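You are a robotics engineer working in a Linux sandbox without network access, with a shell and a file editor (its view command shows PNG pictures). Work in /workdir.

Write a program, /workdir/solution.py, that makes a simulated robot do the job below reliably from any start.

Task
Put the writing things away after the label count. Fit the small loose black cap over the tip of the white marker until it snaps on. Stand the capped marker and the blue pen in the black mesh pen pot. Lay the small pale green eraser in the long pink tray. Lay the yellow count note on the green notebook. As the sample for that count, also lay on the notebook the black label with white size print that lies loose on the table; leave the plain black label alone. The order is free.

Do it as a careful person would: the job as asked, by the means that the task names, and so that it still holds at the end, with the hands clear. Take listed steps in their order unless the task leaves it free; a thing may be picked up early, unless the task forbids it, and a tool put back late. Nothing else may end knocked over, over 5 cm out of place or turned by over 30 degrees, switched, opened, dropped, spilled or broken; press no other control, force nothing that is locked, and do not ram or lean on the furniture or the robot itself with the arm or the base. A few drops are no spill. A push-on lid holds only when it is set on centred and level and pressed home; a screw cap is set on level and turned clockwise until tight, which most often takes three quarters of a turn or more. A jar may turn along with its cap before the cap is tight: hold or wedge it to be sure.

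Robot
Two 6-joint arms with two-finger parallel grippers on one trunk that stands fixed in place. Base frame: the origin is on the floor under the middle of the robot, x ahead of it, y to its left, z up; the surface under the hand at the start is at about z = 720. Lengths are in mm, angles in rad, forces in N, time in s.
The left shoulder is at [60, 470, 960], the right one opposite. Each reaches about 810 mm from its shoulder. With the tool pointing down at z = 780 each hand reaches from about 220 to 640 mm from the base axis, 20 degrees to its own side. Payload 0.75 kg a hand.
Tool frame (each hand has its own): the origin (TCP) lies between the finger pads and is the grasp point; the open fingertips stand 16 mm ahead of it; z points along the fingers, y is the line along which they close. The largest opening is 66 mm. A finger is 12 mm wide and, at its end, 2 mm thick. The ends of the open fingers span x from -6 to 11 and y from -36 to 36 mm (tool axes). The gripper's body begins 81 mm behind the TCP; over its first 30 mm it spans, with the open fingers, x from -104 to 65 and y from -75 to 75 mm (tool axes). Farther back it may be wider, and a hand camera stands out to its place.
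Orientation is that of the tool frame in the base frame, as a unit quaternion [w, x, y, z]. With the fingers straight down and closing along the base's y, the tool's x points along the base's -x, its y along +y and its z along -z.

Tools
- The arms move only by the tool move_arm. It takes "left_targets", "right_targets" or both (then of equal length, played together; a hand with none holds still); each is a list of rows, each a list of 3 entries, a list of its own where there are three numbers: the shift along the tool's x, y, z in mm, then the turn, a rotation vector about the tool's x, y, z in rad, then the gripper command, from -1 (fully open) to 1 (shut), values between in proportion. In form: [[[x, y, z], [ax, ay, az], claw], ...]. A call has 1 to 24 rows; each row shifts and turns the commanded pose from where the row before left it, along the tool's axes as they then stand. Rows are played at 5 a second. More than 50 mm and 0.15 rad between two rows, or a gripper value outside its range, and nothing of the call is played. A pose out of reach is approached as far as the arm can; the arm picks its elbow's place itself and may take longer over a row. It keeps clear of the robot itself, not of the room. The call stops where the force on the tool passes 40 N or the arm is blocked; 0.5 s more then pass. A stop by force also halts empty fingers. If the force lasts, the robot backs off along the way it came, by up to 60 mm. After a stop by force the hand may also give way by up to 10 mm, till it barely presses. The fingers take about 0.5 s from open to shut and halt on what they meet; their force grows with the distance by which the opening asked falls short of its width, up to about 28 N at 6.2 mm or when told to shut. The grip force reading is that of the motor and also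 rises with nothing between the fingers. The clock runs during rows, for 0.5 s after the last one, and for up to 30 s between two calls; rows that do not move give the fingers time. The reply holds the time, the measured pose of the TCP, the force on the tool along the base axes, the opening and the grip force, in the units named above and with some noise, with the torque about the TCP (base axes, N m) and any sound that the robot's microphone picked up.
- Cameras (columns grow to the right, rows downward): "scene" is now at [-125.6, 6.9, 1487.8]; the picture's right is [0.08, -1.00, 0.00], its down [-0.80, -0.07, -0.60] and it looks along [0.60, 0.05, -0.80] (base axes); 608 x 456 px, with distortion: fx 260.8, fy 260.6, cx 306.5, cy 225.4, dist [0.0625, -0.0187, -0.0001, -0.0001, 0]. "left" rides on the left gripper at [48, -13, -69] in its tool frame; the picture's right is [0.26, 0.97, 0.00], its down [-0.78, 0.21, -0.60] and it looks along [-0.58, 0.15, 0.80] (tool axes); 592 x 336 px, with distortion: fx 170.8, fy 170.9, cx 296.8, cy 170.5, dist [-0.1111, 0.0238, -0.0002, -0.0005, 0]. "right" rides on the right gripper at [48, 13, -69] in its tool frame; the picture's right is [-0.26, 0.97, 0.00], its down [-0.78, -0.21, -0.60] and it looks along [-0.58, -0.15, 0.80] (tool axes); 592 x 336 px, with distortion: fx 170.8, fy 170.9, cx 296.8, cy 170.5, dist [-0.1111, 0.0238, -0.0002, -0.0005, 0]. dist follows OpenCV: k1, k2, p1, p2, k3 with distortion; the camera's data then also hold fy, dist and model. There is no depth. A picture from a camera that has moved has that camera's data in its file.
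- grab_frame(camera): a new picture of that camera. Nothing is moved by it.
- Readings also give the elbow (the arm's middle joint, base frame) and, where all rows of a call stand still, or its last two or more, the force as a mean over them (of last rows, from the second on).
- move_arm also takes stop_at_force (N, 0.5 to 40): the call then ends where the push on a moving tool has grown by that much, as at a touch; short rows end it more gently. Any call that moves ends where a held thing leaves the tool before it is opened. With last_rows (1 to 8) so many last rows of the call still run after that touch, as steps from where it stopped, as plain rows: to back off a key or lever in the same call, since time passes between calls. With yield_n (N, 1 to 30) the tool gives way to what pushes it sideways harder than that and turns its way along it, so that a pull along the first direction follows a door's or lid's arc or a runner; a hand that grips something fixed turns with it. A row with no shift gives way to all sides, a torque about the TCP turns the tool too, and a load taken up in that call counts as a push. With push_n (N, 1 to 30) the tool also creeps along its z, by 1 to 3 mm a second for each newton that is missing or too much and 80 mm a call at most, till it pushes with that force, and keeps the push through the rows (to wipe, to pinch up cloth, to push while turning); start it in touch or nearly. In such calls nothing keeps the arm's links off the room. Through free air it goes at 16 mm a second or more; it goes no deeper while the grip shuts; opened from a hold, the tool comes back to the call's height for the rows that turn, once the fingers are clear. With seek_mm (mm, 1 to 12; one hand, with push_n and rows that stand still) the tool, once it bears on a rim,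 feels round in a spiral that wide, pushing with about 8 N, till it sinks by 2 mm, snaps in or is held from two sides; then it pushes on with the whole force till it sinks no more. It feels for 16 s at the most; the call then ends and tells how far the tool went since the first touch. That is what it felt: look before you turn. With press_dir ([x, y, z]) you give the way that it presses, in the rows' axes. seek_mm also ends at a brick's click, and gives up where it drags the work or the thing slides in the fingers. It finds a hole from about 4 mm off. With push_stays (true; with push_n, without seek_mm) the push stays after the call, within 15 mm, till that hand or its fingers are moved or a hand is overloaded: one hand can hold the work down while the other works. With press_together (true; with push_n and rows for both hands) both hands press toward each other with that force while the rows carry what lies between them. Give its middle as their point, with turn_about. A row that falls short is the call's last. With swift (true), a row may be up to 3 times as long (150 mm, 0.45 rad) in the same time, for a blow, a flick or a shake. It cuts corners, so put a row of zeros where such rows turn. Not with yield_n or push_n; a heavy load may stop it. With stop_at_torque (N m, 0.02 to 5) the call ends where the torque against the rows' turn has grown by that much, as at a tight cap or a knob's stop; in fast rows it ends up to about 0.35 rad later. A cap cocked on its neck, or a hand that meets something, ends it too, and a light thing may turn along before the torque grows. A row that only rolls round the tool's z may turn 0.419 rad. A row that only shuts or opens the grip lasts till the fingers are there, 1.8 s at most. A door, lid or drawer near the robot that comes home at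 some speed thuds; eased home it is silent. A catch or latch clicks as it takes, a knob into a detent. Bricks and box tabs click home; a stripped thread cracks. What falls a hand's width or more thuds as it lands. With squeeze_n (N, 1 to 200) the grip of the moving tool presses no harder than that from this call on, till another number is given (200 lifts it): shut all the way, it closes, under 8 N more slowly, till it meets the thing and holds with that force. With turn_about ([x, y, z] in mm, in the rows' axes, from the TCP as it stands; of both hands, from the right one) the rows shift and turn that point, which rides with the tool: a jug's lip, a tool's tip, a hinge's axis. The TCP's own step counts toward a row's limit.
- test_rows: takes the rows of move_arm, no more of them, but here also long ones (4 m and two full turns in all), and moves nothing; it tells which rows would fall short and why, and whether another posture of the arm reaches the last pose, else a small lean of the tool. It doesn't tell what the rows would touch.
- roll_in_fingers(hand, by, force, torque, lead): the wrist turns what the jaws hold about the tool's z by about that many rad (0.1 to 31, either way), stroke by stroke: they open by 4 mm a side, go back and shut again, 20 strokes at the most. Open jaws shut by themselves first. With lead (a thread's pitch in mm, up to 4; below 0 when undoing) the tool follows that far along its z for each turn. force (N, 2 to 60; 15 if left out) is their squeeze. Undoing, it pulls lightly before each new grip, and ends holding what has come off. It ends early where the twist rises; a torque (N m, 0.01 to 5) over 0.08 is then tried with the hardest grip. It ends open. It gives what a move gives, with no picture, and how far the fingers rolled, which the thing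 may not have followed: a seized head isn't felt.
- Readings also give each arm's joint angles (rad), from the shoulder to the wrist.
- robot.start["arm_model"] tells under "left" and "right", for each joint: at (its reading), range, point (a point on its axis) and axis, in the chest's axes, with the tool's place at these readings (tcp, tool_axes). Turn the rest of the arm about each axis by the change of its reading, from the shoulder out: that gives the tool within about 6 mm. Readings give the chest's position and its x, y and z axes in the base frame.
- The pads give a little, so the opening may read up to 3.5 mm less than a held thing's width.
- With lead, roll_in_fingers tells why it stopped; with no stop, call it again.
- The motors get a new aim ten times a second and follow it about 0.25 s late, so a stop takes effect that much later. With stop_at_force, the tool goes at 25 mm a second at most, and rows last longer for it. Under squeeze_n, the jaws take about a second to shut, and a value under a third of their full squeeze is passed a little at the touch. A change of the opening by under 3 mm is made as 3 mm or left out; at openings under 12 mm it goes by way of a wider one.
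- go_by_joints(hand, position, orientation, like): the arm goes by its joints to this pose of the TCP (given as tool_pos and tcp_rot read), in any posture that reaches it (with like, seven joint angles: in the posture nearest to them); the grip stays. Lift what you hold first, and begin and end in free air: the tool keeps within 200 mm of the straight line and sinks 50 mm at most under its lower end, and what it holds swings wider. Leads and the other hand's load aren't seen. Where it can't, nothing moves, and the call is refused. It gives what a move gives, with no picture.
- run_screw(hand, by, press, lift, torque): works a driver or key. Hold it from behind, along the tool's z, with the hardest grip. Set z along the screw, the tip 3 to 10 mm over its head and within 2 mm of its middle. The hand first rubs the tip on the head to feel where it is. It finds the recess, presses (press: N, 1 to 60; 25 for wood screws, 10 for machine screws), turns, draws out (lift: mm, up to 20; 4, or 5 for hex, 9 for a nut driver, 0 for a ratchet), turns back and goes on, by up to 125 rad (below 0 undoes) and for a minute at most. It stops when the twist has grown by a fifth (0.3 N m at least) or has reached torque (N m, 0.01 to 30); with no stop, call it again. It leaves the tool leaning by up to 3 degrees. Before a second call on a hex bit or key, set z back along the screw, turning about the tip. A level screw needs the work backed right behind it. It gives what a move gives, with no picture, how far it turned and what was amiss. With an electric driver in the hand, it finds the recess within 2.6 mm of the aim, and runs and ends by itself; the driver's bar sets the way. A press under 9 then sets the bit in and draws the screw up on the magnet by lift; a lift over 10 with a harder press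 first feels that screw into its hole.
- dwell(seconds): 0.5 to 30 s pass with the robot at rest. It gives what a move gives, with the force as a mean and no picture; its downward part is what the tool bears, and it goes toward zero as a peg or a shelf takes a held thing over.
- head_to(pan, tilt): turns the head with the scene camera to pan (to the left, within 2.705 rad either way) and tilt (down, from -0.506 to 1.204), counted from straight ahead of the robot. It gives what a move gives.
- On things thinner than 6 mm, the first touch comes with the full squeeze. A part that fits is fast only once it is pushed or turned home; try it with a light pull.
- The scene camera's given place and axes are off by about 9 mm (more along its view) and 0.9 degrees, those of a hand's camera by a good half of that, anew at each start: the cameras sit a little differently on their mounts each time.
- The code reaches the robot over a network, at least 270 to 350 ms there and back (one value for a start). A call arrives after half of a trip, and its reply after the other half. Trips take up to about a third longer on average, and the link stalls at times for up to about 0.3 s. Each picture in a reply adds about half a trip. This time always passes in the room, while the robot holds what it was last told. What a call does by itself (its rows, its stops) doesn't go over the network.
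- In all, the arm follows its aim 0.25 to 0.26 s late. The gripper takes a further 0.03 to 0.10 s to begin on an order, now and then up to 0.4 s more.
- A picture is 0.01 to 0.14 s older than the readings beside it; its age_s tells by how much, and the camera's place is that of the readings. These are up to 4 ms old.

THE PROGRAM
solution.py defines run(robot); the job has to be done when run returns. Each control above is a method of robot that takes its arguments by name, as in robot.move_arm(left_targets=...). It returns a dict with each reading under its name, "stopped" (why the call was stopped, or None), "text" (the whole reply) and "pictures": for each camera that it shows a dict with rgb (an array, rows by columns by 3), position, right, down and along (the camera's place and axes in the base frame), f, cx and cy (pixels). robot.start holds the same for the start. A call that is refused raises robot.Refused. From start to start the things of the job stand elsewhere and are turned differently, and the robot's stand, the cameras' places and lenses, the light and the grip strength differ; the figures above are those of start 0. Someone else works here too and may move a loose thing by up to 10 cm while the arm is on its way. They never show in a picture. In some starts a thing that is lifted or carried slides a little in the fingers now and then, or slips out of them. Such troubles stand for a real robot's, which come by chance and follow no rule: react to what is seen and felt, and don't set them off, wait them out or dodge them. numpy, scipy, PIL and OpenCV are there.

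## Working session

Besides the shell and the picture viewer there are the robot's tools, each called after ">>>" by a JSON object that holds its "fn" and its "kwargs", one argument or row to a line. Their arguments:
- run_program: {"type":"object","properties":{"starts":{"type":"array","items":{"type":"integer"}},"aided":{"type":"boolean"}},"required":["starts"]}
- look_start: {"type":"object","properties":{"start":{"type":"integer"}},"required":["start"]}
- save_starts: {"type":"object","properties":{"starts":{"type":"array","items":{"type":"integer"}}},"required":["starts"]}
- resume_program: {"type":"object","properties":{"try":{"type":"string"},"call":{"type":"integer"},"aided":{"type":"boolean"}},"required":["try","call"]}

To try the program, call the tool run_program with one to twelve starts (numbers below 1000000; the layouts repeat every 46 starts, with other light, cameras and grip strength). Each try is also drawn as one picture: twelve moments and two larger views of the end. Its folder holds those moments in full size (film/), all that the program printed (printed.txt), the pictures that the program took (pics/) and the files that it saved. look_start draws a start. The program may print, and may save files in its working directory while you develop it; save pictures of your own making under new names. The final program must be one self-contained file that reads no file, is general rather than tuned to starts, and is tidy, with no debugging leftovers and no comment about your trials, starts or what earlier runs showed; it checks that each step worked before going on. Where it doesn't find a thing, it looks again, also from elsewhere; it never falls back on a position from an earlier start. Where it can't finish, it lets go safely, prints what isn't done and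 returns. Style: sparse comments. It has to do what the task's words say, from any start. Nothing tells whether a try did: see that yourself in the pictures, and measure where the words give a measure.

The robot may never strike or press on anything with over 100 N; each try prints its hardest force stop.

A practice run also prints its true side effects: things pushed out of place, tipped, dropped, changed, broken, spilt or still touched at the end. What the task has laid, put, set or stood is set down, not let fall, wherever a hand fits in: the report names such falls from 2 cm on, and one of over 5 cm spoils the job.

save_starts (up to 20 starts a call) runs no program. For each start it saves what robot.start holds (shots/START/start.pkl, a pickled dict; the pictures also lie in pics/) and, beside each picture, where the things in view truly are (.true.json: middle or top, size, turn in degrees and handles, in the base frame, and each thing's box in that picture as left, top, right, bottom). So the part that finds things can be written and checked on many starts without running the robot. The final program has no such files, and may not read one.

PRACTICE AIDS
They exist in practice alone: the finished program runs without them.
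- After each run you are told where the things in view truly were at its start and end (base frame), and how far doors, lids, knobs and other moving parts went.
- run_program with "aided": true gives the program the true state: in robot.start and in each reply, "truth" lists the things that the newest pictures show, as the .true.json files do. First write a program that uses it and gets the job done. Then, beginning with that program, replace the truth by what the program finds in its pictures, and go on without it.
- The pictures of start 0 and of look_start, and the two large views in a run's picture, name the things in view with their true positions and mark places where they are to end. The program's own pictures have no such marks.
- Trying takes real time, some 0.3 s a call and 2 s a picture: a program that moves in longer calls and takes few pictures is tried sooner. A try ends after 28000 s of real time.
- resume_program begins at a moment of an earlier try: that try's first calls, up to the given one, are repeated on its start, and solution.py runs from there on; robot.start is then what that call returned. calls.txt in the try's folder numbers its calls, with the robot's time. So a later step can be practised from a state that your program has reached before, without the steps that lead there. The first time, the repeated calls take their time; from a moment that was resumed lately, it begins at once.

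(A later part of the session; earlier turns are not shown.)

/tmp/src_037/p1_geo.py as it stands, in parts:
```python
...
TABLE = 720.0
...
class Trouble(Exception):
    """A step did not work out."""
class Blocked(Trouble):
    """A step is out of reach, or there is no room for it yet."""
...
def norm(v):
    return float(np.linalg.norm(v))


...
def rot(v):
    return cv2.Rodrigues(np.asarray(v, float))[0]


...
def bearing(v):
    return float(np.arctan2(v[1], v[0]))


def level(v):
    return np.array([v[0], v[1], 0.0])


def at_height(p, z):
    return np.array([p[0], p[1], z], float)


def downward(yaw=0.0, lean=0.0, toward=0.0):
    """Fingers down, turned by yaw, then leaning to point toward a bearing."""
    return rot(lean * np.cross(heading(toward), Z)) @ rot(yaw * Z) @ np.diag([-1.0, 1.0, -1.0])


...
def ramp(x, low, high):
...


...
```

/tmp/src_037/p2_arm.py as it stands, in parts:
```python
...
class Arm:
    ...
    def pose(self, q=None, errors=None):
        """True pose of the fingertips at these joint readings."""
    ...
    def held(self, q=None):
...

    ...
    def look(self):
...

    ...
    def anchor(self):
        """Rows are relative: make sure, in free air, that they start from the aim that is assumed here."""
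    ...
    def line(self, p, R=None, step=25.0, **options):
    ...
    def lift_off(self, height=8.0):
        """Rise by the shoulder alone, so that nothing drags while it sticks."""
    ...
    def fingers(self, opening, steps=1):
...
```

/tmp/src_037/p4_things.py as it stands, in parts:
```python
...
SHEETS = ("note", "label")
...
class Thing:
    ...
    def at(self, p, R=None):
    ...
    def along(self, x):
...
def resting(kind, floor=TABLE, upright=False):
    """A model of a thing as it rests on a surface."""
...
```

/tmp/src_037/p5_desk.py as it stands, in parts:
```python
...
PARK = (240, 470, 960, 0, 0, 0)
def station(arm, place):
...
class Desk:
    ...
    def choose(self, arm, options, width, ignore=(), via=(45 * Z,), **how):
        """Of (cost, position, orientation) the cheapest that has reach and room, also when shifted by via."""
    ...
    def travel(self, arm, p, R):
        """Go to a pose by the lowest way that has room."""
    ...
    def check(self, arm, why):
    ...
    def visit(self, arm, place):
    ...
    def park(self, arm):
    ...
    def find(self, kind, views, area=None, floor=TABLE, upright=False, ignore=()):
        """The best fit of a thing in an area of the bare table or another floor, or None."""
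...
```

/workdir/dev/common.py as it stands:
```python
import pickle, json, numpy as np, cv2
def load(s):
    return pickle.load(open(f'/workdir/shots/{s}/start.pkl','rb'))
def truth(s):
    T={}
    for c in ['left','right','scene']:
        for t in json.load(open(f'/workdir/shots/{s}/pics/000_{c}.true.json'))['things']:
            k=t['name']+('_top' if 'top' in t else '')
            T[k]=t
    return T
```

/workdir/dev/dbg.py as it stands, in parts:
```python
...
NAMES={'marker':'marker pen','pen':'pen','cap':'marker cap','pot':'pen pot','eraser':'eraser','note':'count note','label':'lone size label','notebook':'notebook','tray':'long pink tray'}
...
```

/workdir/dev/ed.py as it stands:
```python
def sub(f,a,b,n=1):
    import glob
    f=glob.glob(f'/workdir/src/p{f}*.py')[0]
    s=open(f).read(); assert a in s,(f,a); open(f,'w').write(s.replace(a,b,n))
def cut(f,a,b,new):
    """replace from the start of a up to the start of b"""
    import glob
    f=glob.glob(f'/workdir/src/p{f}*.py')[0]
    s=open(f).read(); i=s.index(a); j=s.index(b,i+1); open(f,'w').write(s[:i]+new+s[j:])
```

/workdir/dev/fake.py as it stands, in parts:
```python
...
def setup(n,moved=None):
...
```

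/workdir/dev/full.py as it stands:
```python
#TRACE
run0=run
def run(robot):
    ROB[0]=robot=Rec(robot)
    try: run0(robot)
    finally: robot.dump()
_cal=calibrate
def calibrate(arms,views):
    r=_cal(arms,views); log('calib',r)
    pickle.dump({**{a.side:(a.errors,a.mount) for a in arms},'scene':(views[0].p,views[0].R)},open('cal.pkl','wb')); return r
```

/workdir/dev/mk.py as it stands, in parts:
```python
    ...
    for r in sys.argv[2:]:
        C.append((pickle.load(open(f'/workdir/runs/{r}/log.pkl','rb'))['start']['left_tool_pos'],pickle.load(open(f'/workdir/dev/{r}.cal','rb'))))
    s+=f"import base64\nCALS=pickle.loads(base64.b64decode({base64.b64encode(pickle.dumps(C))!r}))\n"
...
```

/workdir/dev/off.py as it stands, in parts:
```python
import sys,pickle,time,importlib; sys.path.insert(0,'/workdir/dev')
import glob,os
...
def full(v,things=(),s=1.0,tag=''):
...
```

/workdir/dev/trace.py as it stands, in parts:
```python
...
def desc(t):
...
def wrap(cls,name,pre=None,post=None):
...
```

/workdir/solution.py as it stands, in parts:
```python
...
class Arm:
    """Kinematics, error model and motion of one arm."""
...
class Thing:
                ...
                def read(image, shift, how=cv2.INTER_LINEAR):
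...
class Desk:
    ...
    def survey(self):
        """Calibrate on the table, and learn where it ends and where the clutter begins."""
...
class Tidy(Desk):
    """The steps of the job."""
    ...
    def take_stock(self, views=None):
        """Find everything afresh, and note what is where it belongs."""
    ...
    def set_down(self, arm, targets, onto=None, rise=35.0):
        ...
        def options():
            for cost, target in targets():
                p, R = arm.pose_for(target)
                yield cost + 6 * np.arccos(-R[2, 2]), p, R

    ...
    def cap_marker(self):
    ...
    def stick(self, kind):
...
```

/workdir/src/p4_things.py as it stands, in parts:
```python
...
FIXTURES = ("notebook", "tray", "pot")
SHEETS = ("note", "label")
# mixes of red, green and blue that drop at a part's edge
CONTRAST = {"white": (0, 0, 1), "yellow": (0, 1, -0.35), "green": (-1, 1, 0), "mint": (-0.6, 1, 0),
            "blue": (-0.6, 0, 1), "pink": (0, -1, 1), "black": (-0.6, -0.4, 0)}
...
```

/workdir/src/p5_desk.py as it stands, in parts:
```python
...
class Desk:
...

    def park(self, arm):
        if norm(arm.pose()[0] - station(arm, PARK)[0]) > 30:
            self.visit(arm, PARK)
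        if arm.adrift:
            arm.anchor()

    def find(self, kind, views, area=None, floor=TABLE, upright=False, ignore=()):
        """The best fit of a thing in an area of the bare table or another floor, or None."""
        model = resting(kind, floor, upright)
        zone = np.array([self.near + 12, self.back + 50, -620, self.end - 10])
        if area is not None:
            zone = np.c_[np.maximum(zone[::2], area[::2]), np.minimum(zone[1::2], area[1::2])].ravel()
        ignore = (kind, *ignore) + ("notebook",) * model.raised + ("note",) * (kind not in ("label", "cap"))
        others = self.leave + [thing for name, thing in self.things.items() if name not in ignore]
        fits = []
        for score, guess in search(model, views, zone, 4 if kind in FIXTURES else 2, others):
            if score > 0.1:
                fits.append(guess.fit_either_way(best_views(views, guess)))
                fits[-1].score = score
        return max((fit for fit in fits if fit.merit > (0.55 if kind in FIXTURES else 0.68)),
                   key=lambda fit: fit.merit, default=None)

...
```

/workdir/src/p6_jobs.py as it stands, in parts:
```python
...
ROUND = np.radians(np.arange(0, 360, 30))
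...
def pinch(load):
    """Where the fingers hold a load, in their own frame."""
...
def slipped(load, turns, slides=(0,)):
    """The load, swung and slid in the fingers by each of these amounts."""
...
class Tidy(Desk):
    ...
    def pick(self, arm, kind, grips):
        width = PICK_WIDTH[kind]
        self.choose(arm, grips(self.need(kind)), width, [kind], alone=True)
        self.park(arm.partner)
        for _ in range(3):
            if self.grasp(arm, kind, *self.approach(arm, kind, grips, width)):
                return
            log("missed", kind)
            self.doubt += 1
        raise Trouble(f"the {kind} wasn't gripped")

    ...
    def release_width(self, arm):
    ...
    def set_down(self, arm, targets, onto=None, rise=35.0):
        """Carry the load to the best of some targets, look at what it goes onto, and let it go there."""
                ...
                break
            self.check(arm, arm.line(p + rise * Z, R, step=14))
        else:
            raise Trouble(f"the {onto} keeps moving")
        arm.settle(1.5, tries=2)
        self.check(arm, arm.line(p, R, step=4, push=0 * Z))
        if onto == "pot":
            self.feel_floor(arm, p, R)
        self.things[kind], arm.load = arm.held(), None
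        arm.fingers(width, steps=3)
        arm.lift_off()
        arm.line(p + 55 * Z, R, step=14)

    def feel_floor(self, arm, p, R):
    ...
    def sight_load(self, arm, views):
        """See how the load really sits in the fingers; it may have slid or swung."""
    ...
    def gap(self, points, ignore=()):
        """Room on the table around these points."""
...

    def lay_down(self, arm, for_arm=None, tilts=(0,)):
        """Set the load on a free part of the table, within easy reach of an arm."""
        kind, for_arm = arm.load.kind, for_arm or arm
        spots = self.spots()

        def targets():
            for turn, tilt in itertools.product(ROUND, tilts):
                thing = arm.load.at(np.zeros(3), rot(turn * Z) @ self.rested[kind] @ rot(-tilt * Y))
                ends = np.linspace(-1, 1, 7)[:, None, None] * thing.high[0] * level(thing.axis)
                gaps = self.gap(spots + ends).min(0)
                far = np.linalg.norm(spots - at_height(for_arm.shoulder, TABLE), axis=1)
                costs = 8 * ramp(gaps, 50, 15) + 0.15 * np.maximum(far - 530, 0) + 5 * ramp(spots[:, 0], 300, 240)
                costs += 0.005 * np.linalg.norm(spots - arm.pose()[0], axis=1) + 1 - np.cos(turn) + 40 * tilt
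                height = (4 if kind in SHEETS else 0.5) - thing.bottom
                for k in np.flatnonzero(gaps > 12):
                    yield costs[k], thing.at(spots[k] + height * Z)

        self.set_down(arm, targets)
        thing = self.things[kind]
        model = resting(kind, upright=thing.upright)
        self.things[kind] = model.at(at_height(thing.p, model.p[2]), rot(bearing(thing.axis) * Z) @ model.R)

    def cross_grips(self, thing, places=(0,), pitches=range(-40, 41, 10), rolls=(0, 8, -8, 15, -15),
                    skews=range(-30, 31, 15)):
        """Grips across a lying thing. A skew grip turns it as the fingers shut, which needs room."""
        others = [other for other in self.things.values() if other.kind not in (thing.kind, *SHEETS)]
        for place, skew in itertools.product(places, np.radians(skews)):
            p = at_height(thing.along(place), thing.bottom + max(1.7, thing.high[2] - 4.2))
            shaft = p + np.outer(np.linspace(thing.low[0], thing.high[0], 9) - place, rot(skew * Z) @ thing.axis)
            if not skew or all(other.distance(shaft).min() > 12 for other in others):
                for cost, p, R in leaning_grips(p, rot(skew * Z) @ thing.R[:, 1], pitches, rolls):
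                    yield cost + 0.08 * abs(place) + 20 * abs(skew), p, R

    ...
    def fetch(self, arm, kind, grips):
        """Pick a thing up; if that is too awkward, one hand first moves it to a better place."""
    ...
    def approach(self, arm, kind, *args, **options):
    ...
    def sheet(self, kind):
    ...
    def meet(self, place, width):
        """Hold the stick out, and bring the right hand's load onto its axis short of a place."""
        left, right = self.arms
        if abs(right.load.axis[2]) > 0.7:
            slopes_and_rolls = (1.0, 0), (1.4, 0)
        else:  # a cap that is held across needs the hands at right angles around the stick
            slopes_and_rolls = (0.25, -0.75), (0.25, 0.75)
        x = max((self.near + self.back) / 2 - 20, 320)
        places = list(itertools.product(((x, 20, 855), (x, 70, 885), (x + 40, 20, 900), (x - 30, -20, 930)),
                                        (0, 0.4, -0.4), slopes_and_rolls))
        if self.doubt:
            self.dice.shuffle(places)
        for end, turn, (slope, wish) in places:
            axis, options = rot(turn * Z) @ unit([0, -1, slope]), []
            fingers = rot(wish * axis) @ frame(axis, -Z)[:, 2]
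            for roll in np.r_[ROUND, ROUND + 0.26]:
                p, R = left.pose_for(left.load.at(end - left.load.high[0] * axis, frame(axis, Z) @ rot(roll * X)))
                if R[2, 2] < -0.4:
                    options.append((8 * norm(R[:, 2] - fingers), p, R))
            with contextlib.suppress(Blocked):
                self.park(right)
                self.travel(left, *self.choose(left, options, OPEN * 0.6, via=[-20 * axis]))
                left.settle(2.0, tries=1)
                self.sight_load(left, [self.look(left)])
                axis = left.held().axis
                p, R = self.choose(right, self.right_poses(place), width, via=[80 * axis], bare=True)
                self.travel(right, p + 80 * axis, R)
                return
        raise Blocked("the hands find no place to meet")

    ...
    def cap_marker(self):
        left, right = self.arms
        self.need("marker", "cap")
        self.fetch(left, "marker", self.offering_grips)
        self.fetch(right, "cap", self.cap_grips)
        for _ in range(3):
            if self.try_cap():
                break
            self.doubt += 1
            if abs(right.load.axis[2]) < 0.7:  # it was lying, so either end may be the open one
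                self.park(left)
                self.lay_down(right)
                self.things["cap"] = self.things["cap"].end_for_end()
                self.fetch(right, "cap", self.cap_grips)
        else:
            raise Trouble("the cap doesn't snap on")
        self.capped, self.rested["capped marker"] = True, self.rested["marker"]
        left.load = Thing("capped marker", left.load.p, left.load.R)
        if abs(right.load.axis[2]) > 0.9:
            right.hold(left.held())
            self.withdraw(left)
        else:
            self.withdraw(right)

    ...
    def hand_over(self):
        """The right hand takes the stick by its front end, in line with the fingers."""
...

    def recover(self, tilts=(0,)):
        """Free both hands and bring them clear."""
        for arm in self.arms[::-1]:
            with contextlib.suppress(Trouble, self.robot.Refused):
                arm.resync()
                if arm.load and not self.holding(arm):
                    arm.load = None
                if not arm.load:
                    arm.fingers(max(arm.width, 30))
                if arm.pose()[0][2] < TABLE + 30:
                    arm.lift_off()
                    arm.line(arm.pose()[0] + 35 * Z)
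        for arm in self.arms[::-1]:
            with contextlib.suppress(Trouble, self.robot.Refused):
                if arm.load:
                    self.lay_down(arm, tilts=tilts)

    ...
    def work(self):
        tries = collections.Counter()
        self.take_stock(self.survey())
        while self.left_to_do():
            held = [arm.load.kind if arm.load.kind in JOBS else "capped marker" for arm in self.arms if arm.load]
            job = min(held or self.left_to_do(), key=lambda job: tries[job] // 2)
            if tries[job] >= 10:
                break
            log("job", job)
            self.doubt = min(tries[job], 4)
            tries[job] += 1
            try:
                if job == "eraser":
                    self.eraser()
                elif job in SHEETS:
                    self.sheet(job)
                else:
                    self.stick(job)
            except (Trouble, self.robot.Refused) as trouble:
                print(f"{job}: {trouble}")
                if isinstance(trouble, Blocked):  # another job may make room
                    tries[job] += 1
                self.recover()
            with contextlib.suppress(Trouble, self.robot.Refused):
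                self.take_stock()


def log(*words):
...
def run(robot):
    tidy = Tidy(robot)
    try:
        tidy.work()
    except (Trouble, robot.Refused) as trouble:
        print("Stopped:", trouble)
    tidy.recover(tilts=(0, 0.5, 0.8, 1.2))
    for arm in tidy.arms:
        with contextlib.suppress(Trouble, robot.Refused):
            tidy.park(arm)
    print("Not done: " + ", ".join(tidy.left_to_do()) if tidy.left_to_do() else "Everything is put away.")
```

```bash
cd /workdir; cat > /tmp/e2.py <<'EOF'
import sys; sys.path.insert(0,'/workdir/dev')
from ed import *
cut(5,'    def park(self, arm):','    def find(','''    def park(self, arm, clear_of=None):
        """Get out of the way. A load waits low over the table, unless the other hand has work near there."""
        wait = ((self.near + self.back) / 2, self.end - 110 if arm is self.left else 470, 870, 0, 0, 0)
        low = arm.load and (clear_of is None or norm(level(station(arm, wait)[0] - clear_of)) > 300)
        places = [wait, PARK] if low else [PARK]
        if all(norm(arm.pose()[0] - station(arm, place)[0]) > 30 for place in places):
            try:
                self.visit(arm, places[0])
            except Blocked:
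                self.visit(arm, PARK)
        if arm.adrift:
            arm.anchor()

''')
sub(6,'''        self.park(arm.partner)
        for _ in range(3):''','''        self.park(arm.partner, self.things[kind].p)
        for _ in range(3):''')
sub(6,'''            self.park(arm.partner)
            p, R = self.approach(arm, kind, touches''','''            self.park(arm.partner, sheet.p)
            p, R = self.approach(arm, kind, touches''')
sub(6,'''        self.things[kind], arm.load = arm.held(), None
        arm.fingers(width, steps=3)
        arm.lift_off()
        arm.line(p + 55 * Z, R, step=14)
''','''        self.let_go(arm, p, R)

    def let_go(self, arm, p, R):
        kind, width = arm.load.kind, self.release_width(arm)
        self.things[kind], arm.load = arm.held(), None
        arm.fingers(width, steps=3)
        arm.lift_off()
        arm.line(p + 55 * Z, R, step=14)
''')
cut(6,'    def lay_down(','    def cross_grips(','''    def free_places(self, arm, R, for_arm):
        """Places on the table for a load that is turned like this, within easy reach of an arm."""
        spots, thing = self.spots(), arm.load.at(np.zeros(3), R)
        gaps = self.gap(spots + np.linspace(-1, 1, 7)[:, None, None] * thing.high[0] * level(thing.axis)).min(0)
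        far = np.linalg.norm(spots - at_height(for_arm.shoulder, TABLE), axis=1)
        costs = 8 * ramp(gaps, 50, 15) + 0.15 * np.maximum(far - 530, 0) + 5 * ramp(spots[:, 0], 300, 240)
        costs += 0.005 * np.linalg.norm(spots - arm.pose()[0], axis=1)
        height = (4 if thing.kind in SHEETS else 0.5) - thing.bottom
        return [(costs[k], thing.at(spots[k] + height * Z)) for k in np.flatnonzero(gaps > 12)]

    def lay_down(self, arm, for_arm):
        def targets():
            for turn in ROUND:
                for cost, thing in self.free_places(arm, rot(turn * Z) @ self.rested[kind], for_arm):
                    yield cost + 1 - np.cos(turn), thing

        kind = arm.load.kind
        if kind in STICKS:
            with contextlib.suppress(Trouble):
                self.sight_load(arm, [self.look(arm)])
        if kind in STICKS and abs(arm.load.axis[2]) > 0.5:
            self.swing_down(arm, for_arm)
        else:
            self.set_down(arm, targets)
        thing = self.things[kind]
        model = resting(kind, upright=thing.upright)
        self.things[kind] = model.at(at_height(thing.p, model.p[2]), rot(bearing(thing.axis) * Z) @ model.R)

    def swing_down(self, arm, for_arm):
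        """Stand a stick that hangs from the fingers on its foot, and swing it flat about that."""
        load = arm.load
        foot = max(load.low[0], load.high[0], key=lambda end: load.along(end)[2])
        angle = np.arctan2(*(load.along(foot) - pinch(load))[::2])
        lean = np.copysign(0.45, angle)
        stages = slipped(load, np.linspace(0, np.copysign(np.pi / 2, angle) - lean - angle, 10))
        flat = stages[-1]
        for yaw in sorted(ROUND, key=np.cos, reverse=True):
            R = downward(yaw) @ rot(lean * Y)
            arc = [R @ (flat.along(foot) - stage.along(foot)) for stage in stages]
            places = self.free_places(arm, R @ flat.R, for_arm)
            options = [(cost, thing.p + 2 * Z - R @ flat.p, R) for cost, thing in places]
            with contextlib.suppress(Blocked):
                p, R = self.choose(arm, options, self.release_width(arm), via=[arc[0] + 30 * Z], bare=True)
                self.travel(arm, p + arc[0] + 30 * Z, R)
                break
        else:
            raise Blocked(f"there is no place for the {load.kind}")
        for shift, stage in zip(arc, stages):
            self.check(arm, arm.line(p + shift, R, step=8, push=0 * Z))
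            arm.load = stage
        self.let_go(arm, p, R)

''')
sub(6,'''                axis = left.held().axis
                p, R = self.choose(right''','''                if abs(left.load.axis[2]) > 0.64:
                    raise Trouble(f"the {left.load.kind} has swung in the fingers")
                axis = left.held().axis
                p, R = self.choose(right''')
sub(6,'self.lay_down(right)\n','self.lay_down(right, right)\n')
sub(6,'''    def recover(self, tilts=(0,)):
        """Free both hands and bring them clear."""''','''    def recover(self, keep=False):
        """Free both hands and bring them clear. A stick that is ready for the pot may be kept."""''')
sub(6,'''                if arm.load:
                    self.lay_down(arm, tilts=tilts)''','''                if arm.load and not (keep and arm is self.right and arm.load.kind in STICKS and arm.load.upright):
                    self.lay_down(arm, arm)''')
sub(6,'''                self.recover()
''','''                self.recover(keep=tries[job] < 5)
''')
sub(6,'tidy.recover(tilts=(0, 0.5, 0.8, 1.2))','tidy.recover()')
sub(4,'''SHEETS = ("note", "label")
''','''SHEETS = ("note", "label")
STICKS = ("marker", "capped marker", "pen")
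''')
EOF
python3 /tmp/e2.py; grep -n "park(" src/*.py; awk 'length>120' src/*.py
```

```text
src/p5_desk.py:188:    def park(self, arm, clear_of=None):
src/p6_jobs.py:72:            self.park(arm)
src/p6_jobs.py:79:            self.park(arm)
src/p6_jobs.py:94:                    self.park(arm)
src/p6_jobs.py:166:        self.park(arm.partner, self.things[kind].p)
src/p6_jobs.py:472:            self.park(arm.partner, sheet.p)
src/p6_jobs.py:579:                self.park(right)
src/p6_jobs.py:748:                self.park(left)
src/p6_jobs.py:814:        self.park(left)
src/p6_jobs.py:880:            tidy.park(arm)
```

```bash
cd /workdir; cat > /tmp/e3.py <<'EOF'
import sys; sys.path.insert(0,'/workdir/dev')
from ed import *
sub(6,'''        if kind in STICKS and abs(arm.load.axis[2]) > 0.5:
            self.swing_down(arm, for_arm)
        else:
            self.set_down(arm, targets)
        thing''','''        try:
            self.set_down(arm, targets)
        except Blocked:
            if kind not in STICKS:
                raise
            self.swing_down(arm, for_arm)
        thing''')
sub(6,'lean = np.copysign(0.45, angle)','lean = np.copysign(min(0.45, np.pi / 2 - abs(angle)), angle)')
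EOF
python3 /tmp/e3.py
cat > /tmp/fk.py <<'EOF'
import sys; sys.path.insert(0,'/workdir/dev')
from fake import *
import fake
for n in map(int,sys.argv[1:]):
  for mode in ('swung marker','pen right','half'):
    d=setup(n); d.end=440; t=time.time(); L,R_=d.arms
    try:
        if mode=='pen right':
            d.fetch(L,'pen',d.offering_grips); d.hand_over(); a=R_
        else:
            d.fetch(L,'marker',d.offering_grips); d.fetch(R_,'cap',d.cap_grips); a=L
            L.load=slipped(L.load,[1.5 if mode!='half' else 0.8])[0]
        ax=a.load.axis.round(2); w=L.pose()[0]; t=time.time()
        k=a.load.kind; d.recover()
        th=d.things[k]
        print(n,mode,ax,'left was',w,'load',a.load,'lies',th.p,round(np.degrees(bearing(th.axis))),round(time.time()-t,1),flush=True)
    except Exception: traceback.print_exc()
EOF
cd dev; OMP_NUM_THREADS=1 python3 /tmp/fk.py 0 1 2 3 4 5 6 7
```

```text
0 swung marker [-0.1  0.  -1. ] left was [392.5 330.  870. ] load None lies [350.  110.  726.7] 0 0.9
0 pen right [ 0.  0. -1.] left was [372.5  92.8 862.7] load None lies [ 370.  -110.   724.8] -180 1.6
0 half [ 0.6  0.  -0.8] left was [392.5 330.  870. ] load None lies [390.  110.  726.7] -180 3.2
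1 swung marker [ 0.4  0.  -0.9] left was [342.5 330.  870. ] load None lies [340.   90.  726.7] -180 2.7
1 pen right [-0.  0. -1.] left was [329.4 104.6 848.6] load None lies [300.  -70.  724.8] 0 1.5
1 half [ 0.9  0.  -0.4] left was [342.5 330.  870. ] load None lies [320.   90.  726.7] 0 0.3
2 swung marker [ 0.1 -0.  -1. ] left was [342.5 330.  870. ] load None lies [400.  130.  726.7] -180 1.0
2 pen right [ 0.  0. -1.] left was [329.6  86.4 869.4] load None lies [ 360.  -150.   724.8] 180 1.5
2 half [ 0.7 -0.  -0.7] left was [342.5 330.  870. ] load None lies [340.   50.  726.7] 90 0.7
3 swung marker [ 0.1  0.  -1. ] left was [342.5 330.  870. ] load None lies [340.  110.  726.7] 180 1.5
3 pen right [ 0.  0. -1.] left was [322.5  92.8 862.7] load None lies [360.  -10.  724.8] -180 1.8
3 half [ 0.7  0.  -0.7] left was [342.5 330.  870. ] load None lies [320.   90.  726.7] 30 0.4
4 swung marker [ 0.1  0.  -1. ] left was [292.5 330.  870. ] load None lies [340.  130.  726.7] 180 1.2
4 pen right [ 0. -0. -1.] left was [327.8 104.5 848.5] load None lies [380.  -50.  724.8] 180 0.7
4 half [ 0.7  0.  -0.7] left was [292.5 330.  870. ] load None lies [320.   70.  726.7] 60 0.6
5 swung marker [ 0.1 -0.  -1. ] left was [342.5 330.  870. ] load None lies [380.  150.  726.7] 180 11.9
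5 pen right [ 0.  0. -1.] left was [322.5 104.3 848.4] load None lies [ 360.  -150.   724.8] 180 1.3
5 half [ 0.7 -0.  -0.7] left was [342.5 330.  870. ] load None lies [360.  130.  726.7] 90 10.8
6 swung marker [ 0.4  0.  -0.9] left was [392.5 330.  870. ] load None lies [390.  110.  726.7] 180 3.1
6 pen right [ 0. -0. -1.] left was [372.5  92.8 862.7] load None lies [370.  -50.  724.8] -180 1.4
6 half [ 0.9  0.  -0.4] left was [392.5 330.  870. ] load None lies [410.  110.  726.7] 30 0.3
7 swung marker [ 0.1 -0.  -1. ] left was [392.5 330.  870. ] load None lies [390.   90.  726.7] -180 1.2
7 pen right [ 0. -0. -1.] left was [372.5  92.8 862.7] load None lies [ 370.  -110.   724.8] -180 1.3
7 half [ 0.7 -0.  -0.7] left was [392.5 330.  870. ] load None lies [310.   70.  726.7] 30 0.4src:1400: RuntimeWarning: invalid value encountered in arccos
```

```bash
cd /workdir; python3 - <<'EOF'
import sys,pickle; sys.path.insert(0,'/workdir/dev')
from ed import *
sub(6,'6 * np.arccos(-R[2, 2]), p, R','6 * np.arccos(min(-R[2, 2], 1)), p, R')
p=pickle.load(open('/workdir/shots/43/start.pkl','rb'))['left_tool_pos']
s=open('/workdir/dev/full.py').read()+f'''
JOBS=("eraser","label","capped marker")
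for n in('swing_down','lay_down','let_go'):
    wrap(Tidy,n,lambda s,a,*x,n=n,**k:log(n,lean(a)))
_line=Arm.line
SW=[0]
def line(s,*a,**k):
    r=_line(s,*a,**k)
    if k.get('step')==8 and 'push' in k:
        s.look(); log('arc',lean(s),'miss',s.pose()[0]-a[0],desc(s.held()),ROB[0].truth[NAMES[s.load.kind.split()[-1]]].get('tilt'))
    return r
Arm.line=line
_work=Tidy.work
def work(s):
    if norm(np.array(s.robot.start['left_tool_pos'])-{list(p)})<1.5: return _work(s)
    s.take_stock(s.survey())
    s.fetch(s.left,'pen',s.offering_grips); s.hand_over(); s.park(s.left); s.recover(); s.take_stock()
    s.cap_marker(); s.park(s.left); s.recover(); s.take_stock()
    s.stick('capped marker'); s.take_stock()
Tidy.work=work
'''
open('/workdir/dev/t5.py','w').write(s)
EOF
python3 dev/mk.py dev/t5.py; python3 -c "compile(open('/workdir/solution.py').read(),'s','exec')"
```

```text
(no output)
```

>>> {"fn": "run_program", "kwargs": {
  "starts": [43,2,6],
  "aided": true
}}

```text
start 43: the program ran to its end; ended at 736 s after 307 calls; force stops 0; side effects: none; picture: runs/039_start43/film.png
truly, at the start (base frame, mm): marker pen middle [464.0, -51.0, 727.0], turned -90.0 degrees; pen pot top [433.0, -398.0, 724.0], turned -155.0 degrees; pen middle [302.0, -79.0, 725.0], turned -63.0 degrees; eraser middle [251.0, -265.0, 723.0], turned -177.0 degrees; pen tray top [525.0, -335.0, 724.0], turned -90.0 degrees; count note middle [500.0, -40.0, 720.0], its own corners [[471.0, -27.0, 721.0], [486.0, -68.0, 720.0], [529.0, -53.0, 721.0], [515.0, -12.0, 721.0]], 100% lying open; notebook middle [370.0, 182.0, 726.0], turned 106.0 degrees; lone size label middle [460.0, -150.0, 721.0], its own corners [[446.0, -148.0, 721.0], [451.0, -161.0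, 721.0], [474.0, -152.0, 721.0], [469.0, -139.0, 721.0]], 100% lying open; marker cap middle [339.0, -180.0, 736.0], turned -90.0 degrees; pen pot middle [433.0, -398.0, 769.0], turned -155.0 degrees; long pink tray middle [525.0, -335.0, 725.0], turned -90.0 degrees; tape tag middle [583.0, -140.0, 721.0], turned -72.0 degrees; xxxl size label middle [592.0, 82.0, 728.0], its own corners [[598.0, 94.0, 730.0], [586.0, 93.0, 725.0], [585.0, 70.0, 726.0], [598.0, 70.0, 733.0]], 100% lying open; square number 8 tub middle [650.0, 106.0, 756.0], turned -90.0 degrees; filled mailing bag middle [620.0, -513.0, 765.0]; number 7 tub middle [728.0, -184.0, 742.0], turned -101.0 degrees
truly, at the end (base frame, mm): marker pen middle [455.0, -410.0, 788.0], turned -45.0 degrees; pen pot top [435.0, -400.0, 724.0], turned -153.0 degrees; pen middle [302.0, -79.0, 725.0], turned -63.0 degrees; eraser middle [524.0, -258.0, 727.0], turned -90.0 degrees; pen tray top [525.0, -335.0, 724.0], turned -90.0 degrees; count note middle [501.0, -41.0, 721.0], its own corners [[472.0, -27.0, 722.0], [485.0, -69.0, 722.0], [529.0, -55.0, 720.0], [516.0, -13.0, 720.0]], 100% lying open; notebook middle [370.0, 182.0, 726.0], turned 106.0 degrees; lone size label middle [369.0, 188.0, 735.0], its own corners [[366.0, 201.0, 734.0], [356.0, 191.0, 734.0], [373.0, 175.0, 734.0], [382.0, 185.0, 734.0]], 100% lying open; marker cap middle [467.0, -417.0, 843.0], turned 26.0 degrees; pen pot middle [435.0, -400.0, 769.0], turned -153.0 degrees; long pink tray middle [525.0, -335.0, 725.0], turned -90.0 degrees; filled mailing bag middle [620.0, -513.0, 765.0]
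Everything is put away.

start 2: the program ran to its end; ended at 800 s after 350 calls; force stops 0; side effects: none; picture: runs/039_start2/film.png
truly, at the start (base frame, mm): marker pen middle [414.0, 49.0, 727.0], turned -90.0 degrees; pen pot top [373.0, -214.0, 724.0], turned -23.0 degrees; pen middle [250.0, 70.0, 725.0], turned -122.0 degrees; eraser middle [325.0, -122.0, 723.0], turned -68.0 degrees; pen tray top [475.0, -235.0, 724.0], turned -90.0 degrees; count note middle [450.0, 60.0, 720.0], its own corners [[421.0, 73.0, 721.0], [436.0, 32.0, 720.0], [479.0, 47.0, 721.0], [465.0, 88.0, 721.0]], 100% lying open; notebook middle [376.0, 254.0, 726.0], turned 81.0 degrees; lone size label middle [410.0, -50.0, 721.0], its own corners [[396.0, -48.0, 721.0], [401.0, -61.0, 721.0], [424.0, -52.0, 721.0], [419.0, -39.0, 721.0]], 100% lying open; pen pot middle [373.0, -214.0, 769.0], turned -23.0 degrees; marker cap middle [289.0, -80.0, 736.0], turned -90.0 degrees; long pink tray middle [475.0, -235.0, 725.0], turned -90.0 degrees; tape tag middle [533.0, -40.0, 721.0], turned -72.0 degrees; stray blank label middle [602.0, -8.0, 721.0], its own corners [[590.0, -15.0, 721.0], [602.0, -22.0, 721.0], [614.0, 0.0, 721.0], [601.0, 6.0, 721.0]], 100% lying open; filled mailing bag middle [570.0, -413.0, 765.0]; number 7 tub middle [678.0, -84.0, 742.0], turned -101.0 degrees; xxxl size label middle [542.0, 182.0, 728.0], its own corners [[548.0, 194.0, 730.0], [536.0, 193.0, 725.0], [535.0, 170.0, 726.0], [548.0, 170.0, 733.0]], 100% lying open
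truly, at the end (base frame, mm): marker pen middle [354.0, -225.0, 788.0], turned 102.0 degrees; pen pot top [373.0, -214.0, 724.0], turned -23.0 degrees; pen middle [384.0, -7.0, 726.0], turned 0.0 degrees; eraser middle [325.0, -122.0, 723.0], turned -68.0 degrees; pen tray top [475.0, -235.0, 724.0], turned -90.0 degrees; count note middle [450.0, 62.0, 721.0], its own corners [[421.0, 75.0, 722.0], [436.0, 34.0, 722.0], [479.0, 50.0, 720.0], [464.0, 91.0, 720.0]], 100% lying open; notebook middle [376.0, 254.0, 726.0], turned 81.0 degrees; lone size label middle [410.0, -50.0, 721.0], its own corners [[396.0, -48.0, 721.0], [401.0, -61.0, 721.0], [424.0, -52.0, 721.0], [419.0, -39.0, 721.0]], 100% lying open; marker cap middle [342.0, -230.0, 843.0], turned -174.0 degrees; count slip middle [400.0, -600.0, 720.0], its own corners [[388.0, -592.0, 721.0], [394.0, -613.0, 721.0], [411.0, -609.0, 721.0], [406.0, -587.0, 721.0]], 100% lying open; pen pot middle [373.0, -214.0, 769.0], turned -23.0 degrees; filled mailing bag middle [570.0, -413.0, 765.0]; long pink tray middle [475.0, -235.0, 725.0], turned -90.0 degrees
Not done: eraser, label

start 6: the program ran to its end; ended at 797 s after 354 calls; force stops 0; side effects: none; picture: runs/039_start6/film.png
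truly, at the start (base frame, mm): marker pen middle [464.0, -1.0, 727.0], turned -90.0 degrees; pen pot top [422.0, -239.0, 724.0], turned 80.0 degrees; pen middle [288.0, 63.0, 725.0], turned -50.0 degrees; eraser middle [454.0, -309.0, 723.0], turned -6.0 degrees; pen tray top [514.0, -339.0, 724.0], turned 88.0 degrees; count note middle [500.0, 10.0, 720.0], its own corners [[471.0, 23.0, 721.0], [486.0, -18.0, 720.0], [529.0, -3.0, 721.0], [515.0, 38.0, 721.0]], 100% lying open; notebook middle [435.0, 302.0, 726.0], turned 24.0 degrees; lone size label middle [460.0, -100.0, 721.0], its own corners [[446.0, -98.0, 721.0], [451.0, -111.0, 721.0], [474.0, -102.0, 721.0], [469.0, -89.0, 721.0]], 100% lying open; marker cap middle [339.0, -130.0, 736.0], turned -90.0 degrees; pen pot middle [422.0, -239.0, 769.0], turned 80.0 degrees; xxxl size label middle [592.0, 132.0, 728.0], its own corners [[598.0, 144.0, 730.0], [586.0, 143.0, 725.0], [585.0, 120.0, 726.0], [598.0, 120.0, 733.0]], 100% lying open; xxxl size label middle [605.0, 186.0, 730.0], its own corners [[609.0, 172.0, 731.0], [618.0, 182.0, 733.0], [602.0, 199.0, 728.0], [592.0, 189.0, 728.0]], 100% lying open; xxxl size label middle [619.0, 107.0, 730.0], its own corners [[630.0, 116.0, 730.0], [632.0, 103.0, 730.0], [609.0, 98.0, 729.0], [606.0, 112.0, 731.0]], 100% lying open; square number 8 tub middle [650.0, 156.0, 756.0], turned -90.0 degrees; xxxl size label middle [655.0, 146.0, 730.0], its own corners [[647.0, 135.0, 729.0], [642.0, 148.0, 728.0], [664.0, 157.0, 731.0], [669.0, 144.0, 733.0]], 100% lying open; xxxl size label middle [657.0, 107.0, 732.0], its own corners [[662.0, 120.0, 735.0], [671.0, 109.0, 733.0], [652.0, 95.0, 730.0], [643.0, 106.0, 731.0]], 100% lying open
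truly, at the end (base frame, mm): marker pen middle [425.0, -217.0, 788.0], turned -17.0 degrees; pen pot top [422.0, -239.0, 724.0], turned 80.0 degrees; pen middle [371.0, -57.0, 726.0], turned -1.0 degrees; eraser middle [454.0, -309.0, 723.0], turned -6.0 degrees; pen tray top [514.0, -339.0, 724.0], turned 88.0 degrees; count note middle [495.0, 18.0, 721.0], its own corners [[465.0, 28.0, 722.0], [483.0, -12.0, 722.0], [525.0, 7.0, 720.0], [507.0, 47.0, 720.0]], 100% lying open; notebook middle [435.0, 302.0, 726.0], turned 24.0 degrees; lone size label middle [460.0, -100.0, 721.0], its own corners [[446.0, -98.0, 721.0], [451.0, -111.0, 721.0], [474.0, -102.0, 721.0], [469.0, -89.0, 721.0]], 100% lying open; marker cap middle [426.0, -204.0, 843.0], turned 67.0 degrees; pen pot middle [422.0, -239.0, 769.0], turned 80.0 degrees; count slip middle [450.0, -650.0, 720.0], its own corners [[438.0, -642.0, 721.0], [444.0, -663.0, 721.0], [461.0, -659.0, 721.0], [456.0, -637.0, 721.0]], 100% lying open; long pink tray middle [514.0, -339.0, 725.0], turned 88.0 degrees; filled mailing bag middle [620.0, -463.0, 765.0]
Not done: eraser, label
```

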